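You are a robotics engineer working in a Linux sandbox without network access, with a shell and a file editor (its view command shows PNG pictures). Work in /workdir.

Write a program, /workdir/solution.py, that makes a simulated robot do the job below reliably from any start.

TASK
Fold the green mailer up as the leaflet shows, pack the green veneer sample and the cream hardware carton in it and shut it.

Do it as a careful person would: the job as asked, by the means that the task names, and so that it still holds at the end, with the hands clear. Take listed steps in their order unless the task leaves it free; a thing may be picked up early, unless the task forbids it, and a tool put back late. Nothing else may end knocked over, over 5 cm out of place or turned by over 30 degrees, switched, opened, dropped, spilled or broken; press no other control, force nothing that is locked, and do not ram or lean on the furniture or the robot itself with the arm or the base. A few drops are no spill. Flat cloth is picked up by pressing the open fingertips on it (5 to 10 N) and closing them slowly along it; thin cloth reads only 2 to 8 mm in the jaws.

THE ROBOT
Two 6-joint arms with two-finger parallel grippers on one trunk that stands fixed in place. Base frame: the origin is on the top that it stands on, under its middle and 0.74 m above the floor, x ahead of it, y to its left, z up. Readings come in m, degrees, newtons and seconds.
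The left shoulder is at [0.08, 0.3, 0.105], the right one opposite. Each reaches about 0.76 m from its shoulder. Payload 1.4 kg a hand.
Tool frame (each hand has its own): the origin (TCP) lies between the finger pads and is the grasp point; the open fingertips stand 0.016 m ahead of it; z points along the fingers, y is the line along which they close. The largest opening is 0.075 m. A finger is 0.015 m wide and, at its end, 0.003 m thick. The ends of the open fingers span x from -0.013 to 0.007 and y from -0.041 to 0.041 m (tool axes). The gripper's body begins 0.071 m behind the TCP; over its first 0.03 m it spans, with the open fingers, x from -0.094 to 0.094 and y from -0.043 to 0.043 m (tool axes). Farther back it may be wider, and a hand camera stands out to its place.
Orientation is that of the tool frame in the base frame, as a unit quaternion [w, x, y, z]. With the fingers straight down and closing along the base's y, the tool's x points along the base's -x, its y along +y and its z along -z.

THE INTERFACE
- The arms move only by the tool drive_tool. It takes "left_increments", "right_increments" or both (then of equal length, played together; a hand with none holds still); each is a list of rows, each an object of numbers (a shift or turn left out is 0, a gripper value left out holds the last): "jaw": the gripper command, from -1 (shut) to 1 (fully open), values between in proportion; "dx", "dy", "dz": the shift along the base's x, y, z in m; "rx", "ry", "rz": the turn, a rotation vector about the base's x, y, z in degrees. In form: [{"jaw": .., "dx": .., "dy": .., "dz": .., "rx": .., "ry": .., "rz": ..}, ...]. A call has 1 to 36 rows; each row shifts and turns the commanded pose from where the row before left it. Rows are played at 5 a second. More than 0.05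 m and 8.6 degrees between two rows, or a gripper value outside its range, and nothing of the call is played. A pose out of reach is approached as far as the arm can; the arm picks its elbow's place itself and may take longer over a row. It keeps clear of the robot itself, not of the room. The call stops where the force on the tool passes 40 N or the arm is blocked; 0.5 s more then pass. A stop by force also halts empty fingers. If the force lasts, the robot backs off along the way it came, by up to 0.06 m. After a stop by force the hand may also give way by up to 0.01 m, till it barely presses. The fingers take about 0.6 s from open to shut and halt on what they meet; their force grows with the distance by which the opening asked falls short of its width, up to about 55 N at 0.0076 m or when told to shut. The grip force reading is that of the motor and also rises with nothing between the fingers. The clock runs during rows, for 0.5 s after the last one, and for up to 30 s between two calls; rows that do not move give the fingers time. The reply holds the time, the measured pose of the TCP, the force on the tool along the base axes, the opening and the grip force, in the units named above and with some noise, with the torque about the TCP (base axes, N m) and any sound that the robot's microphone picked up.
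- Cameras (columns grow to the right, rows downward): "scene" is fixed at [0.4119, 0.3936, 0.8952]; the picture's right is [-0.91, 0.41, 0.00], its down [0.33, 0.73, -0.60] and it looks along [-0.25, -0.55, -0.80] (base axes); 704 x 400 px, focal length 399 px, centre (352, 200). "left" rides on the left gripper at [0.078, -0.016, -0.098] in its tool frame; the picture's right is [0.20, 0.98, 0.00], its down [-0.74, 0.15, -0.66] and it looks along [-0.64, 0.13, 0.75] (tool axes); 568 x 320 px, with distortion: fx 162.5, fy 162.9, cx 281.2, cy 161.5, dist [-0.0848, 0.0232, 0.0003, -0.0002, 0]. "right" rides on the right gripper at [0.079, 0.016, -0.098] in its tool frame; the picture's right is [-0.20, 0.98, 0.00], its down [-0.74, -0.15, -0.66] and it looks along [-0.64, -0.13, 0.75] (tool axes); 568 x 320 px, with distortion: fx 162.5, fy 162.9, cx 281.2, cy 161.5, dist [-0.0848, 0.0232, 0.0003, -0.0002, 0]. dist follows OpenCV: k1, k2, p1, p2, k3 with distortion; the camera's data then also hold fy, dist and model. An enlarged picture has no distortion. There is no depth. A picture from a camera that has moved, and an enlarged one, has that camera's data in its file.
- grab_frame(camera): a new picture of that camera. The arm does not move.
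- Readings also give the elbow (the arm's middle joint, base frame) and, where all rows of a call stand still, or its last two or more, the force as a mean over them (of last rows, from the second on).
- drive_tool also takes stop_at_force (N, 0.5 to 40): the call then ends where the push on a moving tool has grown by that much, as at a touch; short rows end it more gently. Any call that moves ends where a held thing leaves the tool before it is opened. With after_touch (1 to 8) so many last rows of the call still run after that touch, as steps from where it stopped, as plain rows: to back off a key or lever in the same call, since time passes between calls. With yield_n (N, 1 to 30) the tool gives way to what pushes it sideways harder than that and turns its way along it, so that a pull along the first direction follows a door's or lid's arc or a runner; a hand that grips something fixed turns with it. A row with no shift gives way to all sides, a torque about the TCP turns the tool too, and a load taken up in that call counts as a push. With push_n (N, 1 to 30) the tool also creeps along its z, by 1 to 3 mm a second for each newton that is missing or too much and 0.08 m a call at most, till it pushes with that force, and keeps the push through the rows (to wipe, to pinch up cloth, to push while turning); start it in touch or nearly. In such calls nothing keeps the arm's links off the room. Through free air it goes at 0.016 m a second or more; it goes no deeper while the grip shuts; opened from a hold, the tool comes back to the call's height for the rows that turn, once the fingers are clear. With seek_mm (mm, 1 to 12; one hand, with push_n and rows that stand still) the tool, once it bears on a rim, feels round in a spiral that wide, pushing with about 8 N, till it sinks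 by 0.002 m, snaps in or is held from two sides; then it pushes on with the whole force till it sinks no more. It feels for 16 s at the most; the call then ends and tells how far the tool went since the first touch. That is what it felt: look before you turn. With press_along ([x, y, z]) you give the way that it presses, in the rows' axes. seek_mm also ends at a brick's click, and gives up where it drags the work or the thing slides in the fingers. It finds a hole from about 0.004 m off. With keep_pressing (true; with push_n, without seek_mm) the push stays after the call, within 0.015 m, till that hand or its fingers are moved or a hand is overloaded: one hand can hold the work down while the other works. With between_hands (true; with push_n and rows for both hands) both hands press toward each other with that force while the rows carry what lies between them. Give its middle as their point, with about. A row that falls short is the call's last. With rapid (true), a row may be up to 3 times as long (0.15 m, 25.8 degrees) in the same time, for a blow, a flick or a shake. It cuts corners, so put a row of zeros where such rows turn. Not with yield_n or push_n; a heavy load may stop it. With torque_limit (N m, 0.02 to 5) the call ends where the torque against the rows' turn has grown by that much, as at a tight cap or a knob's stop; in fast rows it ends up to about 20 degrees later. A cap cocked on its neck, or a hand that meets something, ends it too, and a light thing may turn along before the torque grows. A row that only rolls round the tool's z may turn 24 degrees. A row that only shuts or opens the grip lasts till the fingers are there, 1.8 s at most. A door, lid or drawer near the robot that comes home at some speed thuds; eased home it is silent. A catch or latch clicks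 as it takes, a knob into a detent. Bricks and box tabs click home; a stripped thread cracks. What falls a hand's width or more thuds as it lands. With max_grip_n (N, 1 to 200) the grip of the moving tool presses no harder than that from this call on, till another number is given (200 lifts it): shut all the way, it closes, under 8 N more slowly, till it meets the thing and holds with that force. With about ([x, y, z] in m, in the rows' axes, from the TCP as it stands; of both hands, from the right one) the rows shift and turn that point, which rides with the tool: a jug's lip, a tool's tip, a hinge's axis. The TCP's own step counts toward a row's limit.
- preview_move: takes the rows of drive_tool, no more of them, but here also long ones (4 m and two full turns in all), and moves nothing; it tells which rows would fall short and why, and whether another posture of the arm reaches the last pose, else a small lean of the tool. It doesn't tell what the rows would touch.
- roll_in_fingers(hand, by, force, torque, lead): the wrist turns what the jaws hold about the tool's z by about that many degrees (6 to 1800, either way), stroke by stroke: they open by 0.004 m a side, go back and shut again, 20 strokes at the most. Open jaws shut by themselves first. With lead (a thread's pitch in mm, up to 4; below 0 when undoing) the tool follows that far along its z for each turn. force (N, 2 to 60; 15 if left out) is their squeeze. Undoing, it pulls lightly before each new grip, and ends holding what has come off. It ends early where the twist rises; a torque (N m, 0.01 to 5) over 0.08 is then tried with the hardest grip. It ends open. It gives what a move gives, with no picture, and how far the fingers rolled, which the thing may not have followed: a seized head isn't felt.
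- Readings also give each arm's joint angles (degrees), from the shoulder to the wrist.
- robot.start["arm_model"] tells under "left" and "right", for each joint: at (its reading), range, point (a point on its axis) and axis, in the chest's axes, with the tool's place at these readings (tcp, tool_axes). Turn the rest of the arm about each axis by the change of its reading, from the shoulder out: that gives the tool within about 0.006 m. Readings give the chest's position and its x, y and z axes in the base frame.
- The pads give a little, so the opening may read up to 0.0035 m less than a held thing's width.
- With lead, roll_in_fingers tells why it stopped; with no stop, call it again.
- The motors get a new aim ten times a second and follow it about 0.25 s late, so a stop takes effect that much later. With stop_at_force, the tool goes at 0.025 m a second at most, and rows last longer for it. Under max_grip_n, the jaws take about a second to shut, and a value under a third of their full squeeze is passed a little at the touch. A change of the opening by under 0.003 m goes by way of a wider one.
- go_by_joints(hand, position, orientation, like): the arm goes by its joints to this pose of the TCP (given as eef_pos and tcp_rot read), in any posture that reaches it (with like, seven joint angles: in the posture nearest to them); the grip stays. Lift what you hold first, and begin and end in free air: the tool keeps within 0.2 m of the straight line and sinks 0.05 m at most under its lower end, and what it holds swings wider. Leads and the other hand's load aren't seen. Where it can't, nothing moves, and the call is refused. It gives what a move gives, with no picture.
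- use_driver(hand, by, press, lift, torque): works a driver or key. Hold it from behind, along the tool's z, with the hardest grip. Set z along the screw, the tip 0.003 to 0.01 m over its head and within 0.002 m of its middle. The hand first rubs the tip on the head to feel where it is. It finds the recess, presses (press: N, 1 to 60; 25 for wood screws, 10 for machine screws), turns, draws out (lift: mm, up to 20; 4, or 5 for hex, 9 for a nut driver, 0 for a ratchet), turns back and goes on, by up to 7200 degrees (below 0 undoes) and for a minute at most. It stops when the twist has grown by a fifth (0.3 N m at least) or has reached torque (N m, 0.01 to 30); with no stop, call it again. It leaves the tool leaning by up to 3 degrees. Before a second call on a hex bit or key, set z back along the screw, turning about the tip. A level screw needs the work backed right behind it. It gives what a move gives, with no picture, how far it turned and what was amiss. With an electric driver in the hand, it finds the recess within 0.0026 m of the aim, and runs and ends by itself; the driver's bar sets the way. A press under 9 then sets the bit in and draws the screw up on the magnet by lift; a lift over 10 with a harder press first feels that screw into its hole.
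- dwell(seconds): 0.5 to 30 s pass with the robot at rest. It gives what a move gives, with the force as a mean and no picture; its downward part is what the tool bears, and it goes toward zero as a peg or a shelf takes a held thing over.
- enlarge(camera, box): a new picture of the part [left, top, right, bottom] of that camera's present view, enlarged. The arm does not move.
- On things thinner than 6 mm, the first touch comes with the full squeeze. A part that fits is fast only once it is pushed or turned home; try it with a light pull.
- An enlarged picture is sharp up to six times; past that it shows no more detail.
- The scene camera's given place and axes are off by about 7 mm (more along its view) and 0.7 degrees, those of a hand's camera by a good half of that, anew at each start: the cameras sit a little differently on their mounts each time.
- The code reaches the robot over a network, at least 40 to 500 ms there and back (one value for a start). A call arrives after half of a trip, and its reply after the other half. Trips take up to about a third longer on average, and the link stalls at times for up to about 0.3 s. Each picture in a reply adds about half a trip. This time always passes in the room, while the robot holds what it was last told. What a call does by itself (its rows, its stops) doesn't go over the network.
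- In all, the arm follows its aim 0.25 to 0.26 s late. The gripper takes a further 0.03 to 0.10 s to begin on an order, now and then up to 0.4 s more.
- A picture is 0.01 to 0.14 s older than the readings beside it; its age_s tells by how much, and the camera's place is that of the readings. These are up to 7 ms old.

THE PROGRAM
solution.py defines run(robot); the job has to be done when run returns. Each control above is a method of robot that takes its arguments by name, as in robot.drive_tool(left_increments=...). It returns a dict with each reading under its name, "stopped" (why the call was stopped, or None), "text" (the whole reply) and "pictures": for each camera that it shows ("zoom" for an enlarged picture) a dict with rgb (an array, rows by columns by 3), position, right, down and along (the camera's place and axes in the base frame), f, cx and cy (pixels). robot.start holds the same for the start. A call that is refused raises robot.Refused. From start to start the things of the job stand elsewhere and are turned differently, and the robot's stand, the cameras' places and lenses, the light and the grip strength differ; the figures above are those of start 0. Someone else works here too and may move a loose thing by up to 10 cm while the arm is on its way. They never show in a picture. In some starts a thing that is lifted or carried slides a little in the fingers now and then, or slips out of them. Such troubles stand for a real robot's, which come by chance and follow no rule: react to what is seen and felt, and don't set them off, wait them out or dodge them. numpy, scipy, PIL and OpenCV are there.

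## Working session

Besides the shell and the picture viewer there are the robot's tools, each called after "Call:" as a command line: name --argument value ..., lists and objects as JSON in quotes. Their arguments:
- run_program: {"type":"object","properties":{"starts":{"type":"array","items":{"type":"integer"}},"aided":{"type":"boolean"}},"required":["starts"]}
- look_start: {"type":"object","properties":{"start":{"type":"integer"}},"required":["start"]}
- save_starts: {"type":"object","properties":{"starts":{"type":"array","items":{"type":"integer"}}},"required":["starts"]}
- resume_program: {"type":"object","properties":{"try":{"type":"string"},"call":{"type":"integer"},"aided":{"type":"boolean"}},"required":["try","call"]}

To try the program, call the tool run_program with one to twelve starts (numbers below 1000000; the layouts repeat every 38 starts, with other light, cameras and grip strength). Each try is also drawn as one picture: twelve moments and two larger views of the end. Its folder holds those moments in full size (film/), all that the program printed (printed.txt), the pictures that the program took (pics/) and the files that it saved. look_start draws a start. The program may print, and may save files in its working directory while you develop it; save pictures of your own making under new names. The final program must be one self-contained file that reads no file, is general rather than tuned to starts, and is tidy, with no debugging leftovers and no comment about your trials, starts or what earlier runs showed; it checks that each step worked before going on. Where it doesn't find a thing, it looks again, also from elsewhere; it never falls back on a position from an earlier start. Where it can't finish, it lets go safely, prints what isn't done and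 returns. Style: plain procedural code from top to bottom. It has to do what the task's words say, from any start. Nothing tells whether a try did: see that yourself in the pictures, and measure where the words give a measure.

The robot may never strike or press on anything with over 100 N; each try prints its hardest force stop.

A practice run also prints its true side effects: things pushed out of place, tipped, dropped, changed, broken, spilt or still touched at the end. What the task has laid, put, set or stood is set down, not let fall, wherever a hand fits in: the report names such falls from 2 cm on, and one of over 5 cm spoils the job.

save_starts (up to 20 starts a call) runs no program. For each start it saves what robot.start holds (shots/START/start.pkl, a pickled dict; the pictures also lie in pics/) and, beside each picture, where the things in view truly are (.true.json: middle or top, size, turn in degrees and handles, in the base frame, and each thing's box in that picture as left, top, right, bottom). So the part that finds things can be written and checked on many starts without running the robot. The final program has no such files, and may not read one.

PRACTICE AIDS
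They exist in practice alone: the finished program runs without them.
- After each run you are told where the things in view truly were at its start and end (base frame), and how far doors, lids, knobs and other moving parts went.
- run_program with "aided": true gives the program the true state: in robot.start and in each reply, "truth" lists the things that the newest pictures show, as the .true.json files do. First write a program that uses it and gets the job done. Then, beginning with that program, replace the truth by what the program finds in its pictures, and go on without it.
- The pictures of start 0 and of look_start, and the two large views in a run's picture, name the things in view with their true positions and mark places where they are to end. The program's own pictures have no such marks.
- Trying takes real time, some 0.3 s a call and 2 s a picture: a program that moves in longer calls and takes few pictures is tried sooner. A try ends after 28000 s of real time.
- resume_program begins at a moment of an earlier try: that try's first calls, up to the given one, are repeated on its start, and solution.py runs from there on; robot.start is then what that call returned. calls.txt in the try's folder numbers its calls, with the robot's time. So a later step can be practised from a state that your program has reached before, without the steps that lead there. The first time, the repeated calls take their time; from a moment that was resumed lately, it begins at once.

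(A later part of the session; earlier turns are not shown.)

```bash
cd /workdir && cat dev/x.py dev/h.py dev/x4.py; cat rs mo mk lg
```

```text
# ---- experiment helpers
import pickle,traceback,re
from PIL import Image
np.set_printoptions(precision=4,suppress=True,linewidth=170)
DBG=dict(T={},pics=[],seen=set(),n=0)
def log(*a):
    if 'f' not in DBG: DBG['f']=open('log.txt','w')
    print(*a,file=DBG['f']); DBG['f'].flush()
TN={'front':'front wall','back':'back wall','lid':'lid','tuck':'tuck flap'}
for t_,s_ in (('+','right'),('-','left')): TN.update({'outer'+t_:s_+' outer wall','top'+t_:s_+' wall top','inner'+t_:s_+' inner wall','front ear'+t_:s_+' front ear','back ear'+t_:s_+' back ear','wing'+t_:s_+' lid wing'})
SH=lambda n:''.join(w[0] for w in n.split())+n[-1] if n[-1] in '+-' else n[0].upper()
def tbox(T=None):
    T=T or DBG['T']; m=T['green mailer']
    b=dict(STATE.get('box',FLAT),x=m['centre'][0],y=m['centre'][1],yaw=m['yaw'],**{n:T['green mailer '+t]['now'] for n,t in TN.items() if 'green mailer '+t in T})
    return b
def sbox(b,names=NAMES[1:]): return 'M%.0f,%.0f,%.0f '%(b['x']*1000,b['y']*1000,b['yaw'])+' '.join('%s=%.0f'%(SH(n),b[n]) for n in names if abs(b[n])>0.9)
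def tstate():
    if 'green mailer' not in DBG['T']: return ''
    b=tbox(); old=DBG.setdefault('old',dict(FLAT)); ch=[n for n in NAMES[1:] if abs(b[n]-old[n])>1.4]; old.update({n:b[n] for n in ch}); t=DBG['T']['green mailer']['tilt']
    return 'M%.0f,%.0f,%.0f '%(b['x']*1000,b['y']*1000,b['yaw'])+('tilt%d '%t if t else '')+' '.join('%s=%.0f'%(SH(n),b[n]) for n in ch)
def keep(): DBG.setdefault('states',{})[DBG['n']]=pickle.dumps({k:v for k,v in STATE.items() if k not in('robot','reading','heard')})
class Spy:
    def __init__(s,r): s.r=r; s.start=r.start; s.Refused=r.Refused; s.upd(r.start)
    def upd(s,r):
        for x in r.get('truth') or []: DBG['T'][x['name']]=x
    def __getattr__(s,n):
        def f(**k):
            keep(); r=getattr(s.r,n)(**k); s.upd(r); DBG['n']+=1
            ex=[l for l in r.get('text','').split('\n') if l and not re.match('time|left_|right_|chest|left joints|right joints|stops so far',l)]
            if ex and n in('drive_tool','dwell'): log('  !',DBG['n'],re.sub(r'\(the readings are.*one','',' | '.join(ex))[:200])
            for c,p in (r.get('pictures') or {}).items(): DBG['pics'].append((DBG['n'],k.get('camera'),p,{a:b for a,b in STATE['reading'].items() if a not in('pictures','truth')},dict(DBG['T'])))
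            return r
        return f
def say(tag,h=None):
    s=''
    if h:
        w=STATE['way'][h]; p,R=true_forward(h,joints(h))[:2]; B=rot(Z,STATE['box']['yaw']); r=STATE['reading']
        s='%s err%s rot%s F%s w%.1f g%.0f'%(h[0],np.round(1000*(p+R@w['at']-w['p']-w['R']@w['at'])@B).astype(int),np.round(turn_between(w['R'],R)@B).astype(int),np.round(np.array(r[h+'_contact_force'])@B).astype(int),1000*opening(h),r[h+'_grip_force'])
    log('#%d'%DBG['n'],tag,s,tstate())
def shot(name,cam='scene',at=(0,0,0.05),rad=0.16):
    if cam!='scene': im=STATE['robot'].grab_frame(camera=cam)['pictures'][cam]['rgb']
    else:
        c=DBG.get('sc') or DBG.setdefault('sc',snap('scene')); b=STATE['box']; p=rot(Z,b['yaw'])@at+[b['x'],b['y'],0]; uv=project(c,p); s=rad*c['fx']/np.linalg.norm(p-c['p'])
        im=STATE['robot'].enlarge(camera='scene',box=[int(max(0,uv[0]-s)),int(max(0,uv[1]-s)),int(min(704,uv[0]+s)),int(min(400,uv[1]+s))])['pictures']['zoom']['rgb']
    Image.fromarray(im).save(name+'.png')
def sync():
    if not mock(): STATE['box']=tbox()
    return STATE['box']
def begin(robot,**saved):
    STATE.update(robot=Spy(robot),reading=robot.start,error={h:ERROR_GUESS for h in SIDE},command={},way={},mount={},clicks=0,obstacles=np.zeros((0,4)),doubt={n:[0.0008]*3+[0.15]*3 for n in('left','right','scene')})
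    STATE.update(saved)
    if 'left_eef_pos' not in robot.start: pause(0.5)
    for h in SIDE: take_pose(h)
    DBG['sc']=snap('scene'); STATE['box']=dict(FLAT,**saved['box']) if 'box' in saved else tbox(); sync()
def run(robot):
    try: main(robot)
    except Exception: log('\n'.join(l[:140] for l in traceback.format_exc().split('\n') if not re.match(r'\s*[~^]',l))[-600:])
    finally: keep(); pickle.dump(DBG['pics'],open('pics.pkl','wb')); pickle.dump(DBG['states'],open('states.pkl','wb'))
def rm(h,ways):
    q=postures(h,ways); m=np.minimum(q-JOINT_LOW,JOINT_HIGH-q); i,j=np.unravel_index(m.argmin(),m.shape); return '%.0f(J%d@%d)'%(m.min(),j+1,i)
PARK=np.array([-10,-20,103,70,90,0.])
def qway(h,q,w=OPEN):
    p,R=true_forward(h,np.array(q,float))[:2]; return step(p+R@TIP,R,w)
def park(h): travel(h,qway(h,PARK))
import contextlib
@contextlib.contextmanager
def tr(*hs):
    try: yield
    except Trouble as e:
        log('TROUBLE',str(e)[:40],'line',traceback.extract_tb(e.__traceback__)[1].line[:60])
        for h in hs: let_go(h)
def jr(h,ways): return joint_room(postures(h,ways)).min()
def ar(h,ways,w=0): return 1000*arm_room(h,postures(h,ways),w).min()
def gap2(A,B):
    a,b=arm_balls('left',postures('left',A),0),arm_balls('right',postures('right',B),0); return 1000*min(ball_gap(i,j) for i,j in zip(a,b))
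_play=play
def play(tracks,**o):
    for h,(q,w) in tracks.items():
        m=joint_room(q)
        if m.min()<2: log('@ tight',h,'row',m.argmin(),'of',len(q),np.round(q[m.argmin()]),[f.line[:50] for f in traceback.extract_stack() if f.name=='main'])
    _play(tracks,**o)
def mock(): return type(STATE['robot'].r).__name__=='Mock'
def assume(h,way):
    if mock(): STATE['robot'].r.P[h]=forward(h,postures(h,[way])[0])[:2]; STATE['robot'].r.w[h]=way['width']; pause(0.5)
    STATE['way'][h]=way; STATE['command'][h]=postures(h,[way])[0]
def resume(robot):
    STATE.update(pickle.loads(RES),robot=Spy(robot),reading=robot.start,clicks=0); DBG['n']=RES_N
    if mock():
        for h in SIDE: assume(h,STATE['way'][h])
    if 'left_eef_pos' not in robot.start: pause(0.5)
    DBG['sc']=snap('scene'); return sync()
SD={'left':-1,'right':1}
def at(h,ways): return on_box(mirrored(ways,SD[h]),STATE['box'])
def look(): snap('scene'); return sync()
def hold(h,to=90):
    f=min(88,STATE['box']['front']+8); g=front_hold(f,0,0.04)
    visit(h,at(h,[backed_off(g,0.06),g]+[front_hold(f)]*3+[front_hold(to,press=12)]),rest=1,max_grip_n=200); look(); say('hold',h)
def unhold(h,f=70):
    g=front_hold(f,0,0.04); move(h,at(h,[front_hold(f),g,g,backed_off(g,0.06)]))
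def ear(h,wall):
    with tr(h):
        ways=at(h,ear_path(wall)); visit(h,ways[:-2]); look(); say(wall,h); move(h,ways[-2:]); look(); say('off')
def ehold(h,n):
    b=STATE['box']; f,e=b[n],b[n+' ear'+'+-'[h=='left']]+3; g=ear_hold(n,f,e,0.03)
    visit(h,at(h,[backed_off(g,0.06),g]+[ear_hold(n,f,e)]*3+[ear_hold(n,f+3,press=8)]),rest=1,max_grip_n=200); look(); say('ehold',h)
def unehold(h,n): g=ear_hold(n,86,width=0.016); move(h,at(h,[g,g,backed_off(g,0.06)]))
def fine_state(s='+'): b=tbox(); log('    o%.1f t%.1f i%.1f F%.1f B%.1f'%(b['outer'+s],b['top'+s],b['inner'+s],b['front'],b['back']))
def lift_flap(h):
    o=OTHER[h]; H=lambda *a,**k:at(o,[front_hold(*a,**k)])
    ways=at(h,side_path()); visit(h,ways[:2]); move(o,H(70,0.075),rest=1)
    move(h,ways[2:3]); move_hands({h:ways[3:4]*3,o:H(60,0.025)+H(54)+H(54,press=8)}); look(); say('down',o)
def shift(h,*pose,f=85):
    move(h,at(h,[front_hold(f)])); STATE['box'].update(zip(('x','y','yaw'),pose)); move(h,at(h,[front_hold(f),front_hold(f,press=10)])); look(); say('moved',h)
def tips(h,tag=''):
    look(); b=tbox(); s='+-'[h=='left']; B=rot(Z,b['yaw']); p,R=true_forward(h,joints(h))[:2]; w=opening(h); r=STATE['reading']
    log('#%d'%DBG['n'],tag,*[np.round(1000*(p+R@(TIP+k*SD[h]*w/2*Y)-[b['x'],b['y'],0])@B).astype(int) for k in(1,-1)],'w%.1f g%.0f'%(1000*w,r[h+'_grip_force']),np.round(np.array(r[h+'_contact_force'])@B).astype(int),'o%.0f t%.0f i%.0f F%.0f B%.0f'%(b['outer'+s],b['top'+s],b['inner'+s],b['front'],b['back']))
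def pack(name,z):
    t=DBG['T'][name]; c=np.array(t['centre']); h='left' if c[1]>0 else 'right'; b=STATE['box']; best=(-99,)
    for turn,flip,lean in product((0,180),(0,180),(-15,0,15)):
        g=step([0,0,0.003],rot(Z,turn)@leaning(lean,0,0),0); o=dict(g,width=OPEN)
        A=on_box([backed_off(o,.05),o,g,g,g,g,g,backed_off(g,.1,Z)],dict(x=c[0],y=c[1],yaw=t['yaw']))
        g=backed_off(g,z,Z); o=dict(g,width=.06)
        Bw=on_box([backed_off(g,.1-z,Z),backed_off(g,.01,Z),dict(g,pace=.006),g,o,o,backed_off(o,.1-z,Z)],dict(b,yaw=b['yaw']+flip))
        sc=min(jr(h,A+Bw),ar(h,A+Bw))
        if sc>best[0]: best=(sc,A,Bw)
    _,A,Bw=best; visit(h,A,max_grip_n=30); say('got',h); visit(h,Bw); park(h); look(); say('packed'); log(np.round(DBG['T'][name]['centre'],3))
def wing(h):
    ways=at(h,wing_path()); visit(h,ways[:-3]); look(); say('wing',h); move(h,ways[-3:]); look(); say('off')
def lt(h,tag=''):
    look(); b=tbox(); B=rot(Z,b['yaw']); p,R=true_forward(h,joints(h))[:2]
    log('#%d'%DBG['n'],tag,np.round(1000*(p+R@TIP-[b['x'],b['y'],0])@B).astype(int),np.round(np.array(STATE['reading'][h+'_contact_force'])@B).astype(int),tstate())
def main(robot):
    resume(robot); visit('right',at('right',wing_path()[5:])); look(); say('wing'); unhold('left',88); park('left'); look()
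    assert mock() or min(STATE['box']['wing+'],STATE['box']['wing-'])>80
    P,K=tuck_paths(); P,K=at('right',P),at('left',K); travel('right',P[0])
    for i in range(1,len(P)):
        if i==7: visit('left',[backed_off(K[0],.05,unit(X+2*Z)),K[0]])
        move_hands({'right':P[i:i+1],'left':K[i:i+1]} if i>=7 else {'right':P[i:i+1]}); lt('right',i)
        if i in(6,11,13): shot('a%d'%i,rad=.13)
    move('left',[backed_off(K[0],.05,unit(X+2*Z))]); park('left'); park('right'); pause(20); shot('b',rad=.13); say('end')
#!/usr/bin/env python3
import sys,glob,pickle
d=glob.glob('/workdir/runs/%03d_*%s'%(int(sys.argv[1]),sys.argv[3] if len(sys.argv)>3 else ''))[0]; n=int(sys.argv[2])
open('/workdir/dev/res.py','w').write('RES=%r\nRES_N=%d\n'%(pickle.load(open(d+'/states.pkl','rb'))[n],n))
#!/bin/bash
# build + mock: ./mo START files...
s=$1; shift; cd /workdir; ./mk "$@" && python3 dev/mock.py $s; grep -E -B3 'Error|Trouble|Refused' tmp/mock/log.txt | cut -c1-160; grep -E 'TROUBLE|^@' tmp/mock/log.txt | cut -c1-200; true
#!/bin/bash
cd /workdir; if [ -z "$1" ]; then cat src/*.py > solution.py; else cat src/*.py dev/x.py "$@" > solution.py; fi
#!/bin/bash
if [ -z "$1" ] || [ "$1" = "-" ]; then n=$(ls /workdir/runs | tail -1 | cut -c1-3); else n=$(printf %03d $1); fi
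for d in /workdir/runs/${n}_*$2; do echo "== $(basename $d)"; sed 's/  */ /g; s/\[ /[/g; s/ \]/]/g; s/stops so far: [0-9]*, the hardest at [0-9]* N//' $d/log.txt; done
```

```bash
cd /workdir && cat src/4_see.py; ./lg 50
```

```text
# ---------------------------------------------------------------- seeing

def rim_samples(step=0.005):
    rows = []
    for k, name in enumerate(NAMES):
        outline = PANELS[name]['outline']
        for a, b in zip(outline, np.roll(outline, -1, 0)):
            length = np.linalg.norm(b - a)
            n = max(1, int(length / step))
            for t in (np.arange(n) + 0.5) / n:
                p = a + (b - a) * t
                if not (name == 'front' and abs(p[0]) < 0.013 and p[1] < -0.1):
                    rows.append([k, *p, *(b - a) / length])
    return np.array(rows)


RIM = rim_samples()


def project(cam, points):
    d = (points - cam['p']) @ cam['R']
    z = np.maximum(d[..., 2], 1e-3)
    x, y = d[..., 0] / z, d[..., 1] / z
    k1, k2, p1, p2, k3 = cam['dist']
    r2 = np.minimum(x * x + y * y, 8)
    g = 1 + r2 * (k1 + r2 * (k2 + r2 * k3))
    return np.stack([cam['cx'] + cam['fx'] * (x * g + 2 * p1 * x * y + p2 * (r2 + 2 * x * x)),
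                     cam['cy'] + cam['fy'] * (y * g + 2 * p2 * x * y + p1 * (r2 + 2 * y * y))], -1)


def camera_of(picture):
    rgb = cv2.GaussianBlur(picture['rgb'].astype(np.float32), (0, 0), 0.7)
    return dict(rgb=rgb, p=np.array(picture['position'], float),
                R=np.column_stack([picture['right'], picture['down'], picture['along']]),
                fx=picture['f'], fy=picture.get('fy', picture['f']), cx=picture['cx'] - 0.5, cy=picture['cy'] - 0.5,
                dist=picture.get('dist', [0] * 5))


def panel_hits(frames, eye, points):
    """For each panel and each ray from the eye through a point: where it is hit (1 = at the point)."""
    hits = np.full((len(NAMES), len(points)), np.inf)
    for k, name in enumerate(NAMES):
        R, t = frames[name]
        o, d = (eye - t) @ R, (points - eye) @ R
        s = ((CARD if o[2] > 0 else 0) - o[2]) / (d[:, 2] + 1e-12)
        p = o[:2] + s[:, None] * d[:, :2]
        hits[k] = np.where((beyond_outline(name, p) < 0.0005) & (s > 0), s, np.inf)
    return hits


def hidden_by(spheres, eye, points):
    ray = points - eye
    length = np.linalg.norm(ray, axis=1)
    c = spheres[:, :3] - eye
    along = np.clip(ray @ c.T / length[:, None], 0, length[:, None])
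    miss = (c * c).sum(1) - 2 * along * (ray @ c.T) / length[:, None] + along ** 2
    return ((miss < spheres[:, 3] ** 2) & ((c * c).sum(1) > (spheres[:, 3] + 0.03) ** 2)).any(1)


def sample(image, uv):
    uv = uv.astype(np.float32)
    return cv2.remap(image, uv[..., 0], uv[..., 1], cv2.INTER_LINEAR, borderMode=cv2.BORDER_REPLICATE)


def greenness(rgb):
    return (rgb[..., 1] - rgb[..., 0]) / (rgb[..., 1] + rgb[..., 0] + 12)


def outline_in_view(frames, cam):
    """The points of the box's silhouette that the camera sees, with their normals in the picture."""
    k = RIM[:, 0].astype(int)
    R = np.array([frames[n][0] for n in NAMES])[k]
    t = np.array([frames[n][1] for n in NAMES])[k]
    facing = ((cam['p'] - t) * R[:, :, 2]).sum(1) > CARD / 2
    P = t + np.einsum('nij,nj->ni', R, np.c_[RIM[:, 1:3], facing * CARD])
    along = np.einsum('nij,nj->ni', R[:, :, :2], RIM[:, 3:5]) * np.where(facing, 1, -1)[:, None]
    ray = P - cam['p']
    out = np.cross(ray, along)
    out *= (3 / cam['fx'] * (ray @ cam['R'][:, 2]) / np.linalg.norm(out, axis=1) + 0.003 / np.linalg.norm(out, axis=1))[:, None]
    uv = project(cam, P)
    tangent = project(cam, P + 0.001 * along) - uv
    normal = np.c_[-tangent[:, 1], tangent[:, 0]] / (np.linalg.norm(tangent, axis=1)[:, None] + 1e-9)
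    height, width = cam['rgb'].shape[:2]
    ok = (ray @ cam['R'][:, 2] > 0.02) & (uv > 4).all(1) & (uv < (width - 5, height - 5)).all(1)
    ok &= np.isinf(panel_hits(frames, cam['p'], P + out)).all(0)
    ok &= ~hidden_by(cam['robot'], cam['p'], P)
    return k[ok], P[ok], uv[ok], normal[ok]


def edge_offsets(cam, uv, normal, reach):
    """How far along each normal the green ends, in pixels; nan where it does not."""
    t = np.arange(-reach - 3, reach + 3.1, 0.5)
    rgb = sample(cam['rgb'], uv[:, None] + t[None, :, None] * normal[:, None])
    green, excess = greenness(rgb), rgb[..., 1] - rgb[..., 0]
    drop = excess[:, 3:-7] - excess[:, 7:-3]
    real = (green[:, :-10] > 0.09) & (green[:, 10:] < 0.06)
    real[:, 1:-1] &= (drop[:, 1:-1] >= drop[:, 2:]) & (drop[:, 1:-1] >= drop[:, :-2])
    real &= drop > 0.35 * (excess[:, :-10] - excess[:, 10:])
    real[:, [0, -1]] = False
    t = t[5:-5]
    best = np.clip(np.where(real, -abs(t), -1e9).argmax(1), 1, len(t) - 2)
    i = np.arange(len(uv))
    a, b, c = drop[i, best - 1], drop[i, best], drop[i, best + 1]
    return np.where(real[i, best], t[best] + 0.25 * (a - c) / np.minimum(a - 2 * b + c, -1e-6), np.nan)


def ancestors(name):
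    return [] if name is None else [name] + ancestors(PANELS[name]['parent'])


MOVED_BY = {n: np.array([n in ancestors(m) for m in NAMES]) for n in NAMES}


def fit_box(box, cams, free, reaches=(24, 16, 10, 6, 4, 3, 3)):
    """Adjust the values named in free (name -> how far it may be off), and each camera, to the pictures."""
    box, cams, names = dict(box), [dict(c) for c in cams], list(free)
    sigma = np.r_[[free[n] for n in names], np.ravel([c['sigma'] for c in cams])]
    total = np.zeros(len(sigma))
    for reach in reaches:
        frames = panel_frames(box)
        rows, offsets = [np.zeros((0, len(sigma)))], [np.zeros(0)]
        for j, cam in enumerate(cams):
            k, P, uv, normal = outline_in_view(frames, cam)
            off = edge_offsets(cam, uv, normal, reach) if len(k) else np.zeros(0)
            cam['seen'] = (k, uv, normal, off)
            grad = np.stack([((project(cam, P + 1e-4 * e) - uv) * normal).sum(1) * 1e4 for e in np.eye(3)], 1)
            J = np.zeros((len(k), len(sigma)))
            for i, name in enumerate(names):
                if name in 'xy':
                    J[:, i] = grad[:, 'xy'.index(name)]
                    continue
                R, t = frames.get(name, frames['base'])
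                axis, at = (Z, t) if name == 'yaw' else (R @ PANELS[name]['axis'], t + R @ PANELS[name]['hinge'])
                J[:, i] = np.radians((np.cross(axis, P - at) * grad).sum(1)) * MOVED_BY.get(name, MOVED_BY['base'])[k]
            J[:, len(names) + 6 * j:][:, :6] = -np.c_[grad, np.radians(np.cross(P - cam['pivot'], grad))]
            rows.append(J[np.isfinite(off)])
            offsets.append(off[np.isfinite(off)])
        J, off = np.vstack(rows) * sigma, np.concatenate(offsets)
        step = np.zeros(len(sigma))
        for scale in (reach / 2, reach / 3, reach / 5, reach / 5):
            w = 0.25 / (1 + ((off - J @ step) / max(scale, 0.6)) ** 2) ** 2 / max(1, reach / 4) ** 2
            H = J.T @ (J * w[:, None]) + np.eye(len(sigma))
            step = np.linalg.solve(H, J.T @ (w * off) - total)
        total += step
        step = step * sigma
        for name, d in zip(names, step):
            box[name] += d
        for cam, d in zip(cams, step[len(names):].reshape(-1, 6)):
            turn = turn_of(d[3:])
            cam['p'], cam['R'] = cam['pivot'] + d[:3] + turn @ (cam['p'] - cam['pivot']), turn @ cam['R']
            cam['pivot'] = cam['pivot'] + d[:3]
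    return box, cams, np.linalg.inv(H) * np.outer(sigma, sigma)


def hand_camera(cam):
    """Set a hand's camera where the arm's errors, as far as they are known, put it."""
    error = STATE['error'][cam['name']]
    p, R = true_forward(cam['name'], cam['q'])[:2]
    return dict(cam, p=p + R @ (cam['mount'][0] + error[6:9]), R=R @ turn_of(error[9:12]) @ cam['mount'][1], pivot=p)


def view_of(name, picture):
    """A picture with its camera's corrected place, and the balls of the robot that may hide things in it."""
    cam = dict(camera_of(picture), name=name, sigma=STATE['doubt'][name],
               robot=np.vstack([POST] + [arm_balls(hand, joints(hand), opening(hand)) for hand in SIDE]))
    if name == 'scene':
        p, R = STATE.setdefault('scene', (cam['p'], cam['R']))
        return dict(cam, p=p, R=R, pivot=p)
    p, R = read_pose(name)
    mount = STATE['mount'].setdefault(name, ((cam['p'] - p) @ R, Rotation.from_matrix(R.T @ cam['R']).as_matrix()))
    return hand_camera(dict(cam, q=joints(name), mount=mount))


def snap(name):
    return view_of(name, STATE['robot'].grab_frame(camera=name)['pictures'][name])


def agreement(cam):
    """The share of the expected outline that was found in the picture."""
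    off = cam['seen'][3]
    return (abs(off) < 1.2).sum() / (len(off) + 10)


def solve_errors(sightings, places):
    """Find both arms' errors, and the mailer's places, from where the hands' cameras saw it."""
    hands = list(SIDE)
    spread = np.r_[ERROR_SPREAD, ERROR_SPREAD, [0.03, 0.03, 5] * len(places)]
    guess = np.r_[ERROR_GUESS, ERROR_GUESS, np.ravel(places)]
    values = np.r_[STATE['error'][hands[0]], STATE['error'][hands[1]], np.ravel(places)]
    for round_ in range(6):
        H, g = np.diag(spread ** -2.0), (guess - values) / spread ** 2
        for cam, k, seen_p, seen_R, doubt in sightings:
            x, y, yaw = values[34 + 3 * k:][:3]
            now, middle = hand_camera(cam), np.array([x, y, 0])
            p, R, joint_places, axes = true_forward(cam['name'], cam['q'])
            turn = rot(Z, yaw) @ seen_R @ now['R'].T
            miss = np.r_[middle + rot(Z, yaw) @ seen_p + turn @ (p - now['p']) - p, turn_between(np.eye(3), turn)]

            def turning(about, at):
                return np.c_[np.radians(np.cross(about, p - at)), about].T
            J = np.zeros((6, len(values)))
            J[:, 17 * hands.index(cam['name']):][:, :17] = np.c_[
                turning(axes, joint_places), np.r_[R, 0 * R], turning(R.T, now['p']), np.eye(6, 3),
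                turning(np.eye(2, 3), foot_of(cam['name']))]
            J[:, 34 + 3 * k:][:, :3] = -np.c_[np.eye(6, 2), turning(Z[None], middle)]
            weight = np.linalg.inv(doubt + np.diag([0.0005] * 3 + [0.1] * 3) ** 2)
            if round_ > 1:
                weight /= 1 + miss @ weight @ miss / 12
            H += J.T @ weight @ J
            g += J.T @ weight @ miss
        values = values + np.linalg.solve(H, g)
        STATE['error'] = {hands[0]: values[:17], hands[1]: values[17:34]}
    return values[34:].reshape(-1, 3)


== 050_start26
#281 wing M248,2,-86 F=88 B=85 o+=90 t+=93 i+=86 fe+=90 be+=90 w+=84 o-=90 t-=94 i-=86 fe-=90 be-=90 w-=87
#287 1 [6 95 208] [0 3 2] M248,2,-86 
#289 2 [6 50 210] [0 1 1] M247,2,-86 tilt2 L=11 T=3
#291 3 [5 0 200] [0 0 1] M247,2,-86 tilt6 B=91 L=15
#293 4 [3 -46 173] [1 1 4] M244,2,-86 tilt17 L=30
#295 5 [-4 -72 125] [-1 1 2] M244,2,-86 tilt17 L=61 t+=95 w+=88 w-=88
#297 6 [6 -87 71] [1 1 5] M244,2,-86 tilt17 L=88 T=1
#302 7 [-14 -55 70] [3 -4 12] M224,4,-74 
#304 8 [-12 -54 70] [1 -2 10] M238,13,-76 
#306 9 [-12 -54 70] [0 -4 6] M244,13,-79 
#308 10 [-2 -53 72] [-1 -1 0] M243,10,-77 
#310 11 [2 -50 97] [-1 0 0] M243,10,-77 L=74
#313 12 [10 -28 101] [0 0 0] M243,10,-77 L=69
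#315 13 [12 -30 76] [0 1 2] M243,10,-77 L=84
#318 14 [0 -63 78] [1 0 0] M241,10,-78 
#320 15 [5 -62 125] [0 0 -2] M241,10,-78 L=64
#322 16 [11 -36 124] [0 0 0] M245,11,-77 L=59
#324 17 [18 -44 83] [-1 1 2] M245,11,-77 L=81
#326 18 [21 -48 66] [7 -6 21] M245,11,-77 L=88 T=-1
#328 19 [16 -43 71] [1 0 4] M249,16,-80 
#330 20 [15 -44 118] [1 1 0] M249,16,-80 L=63
#335 end M249,16,-80 L=56
```

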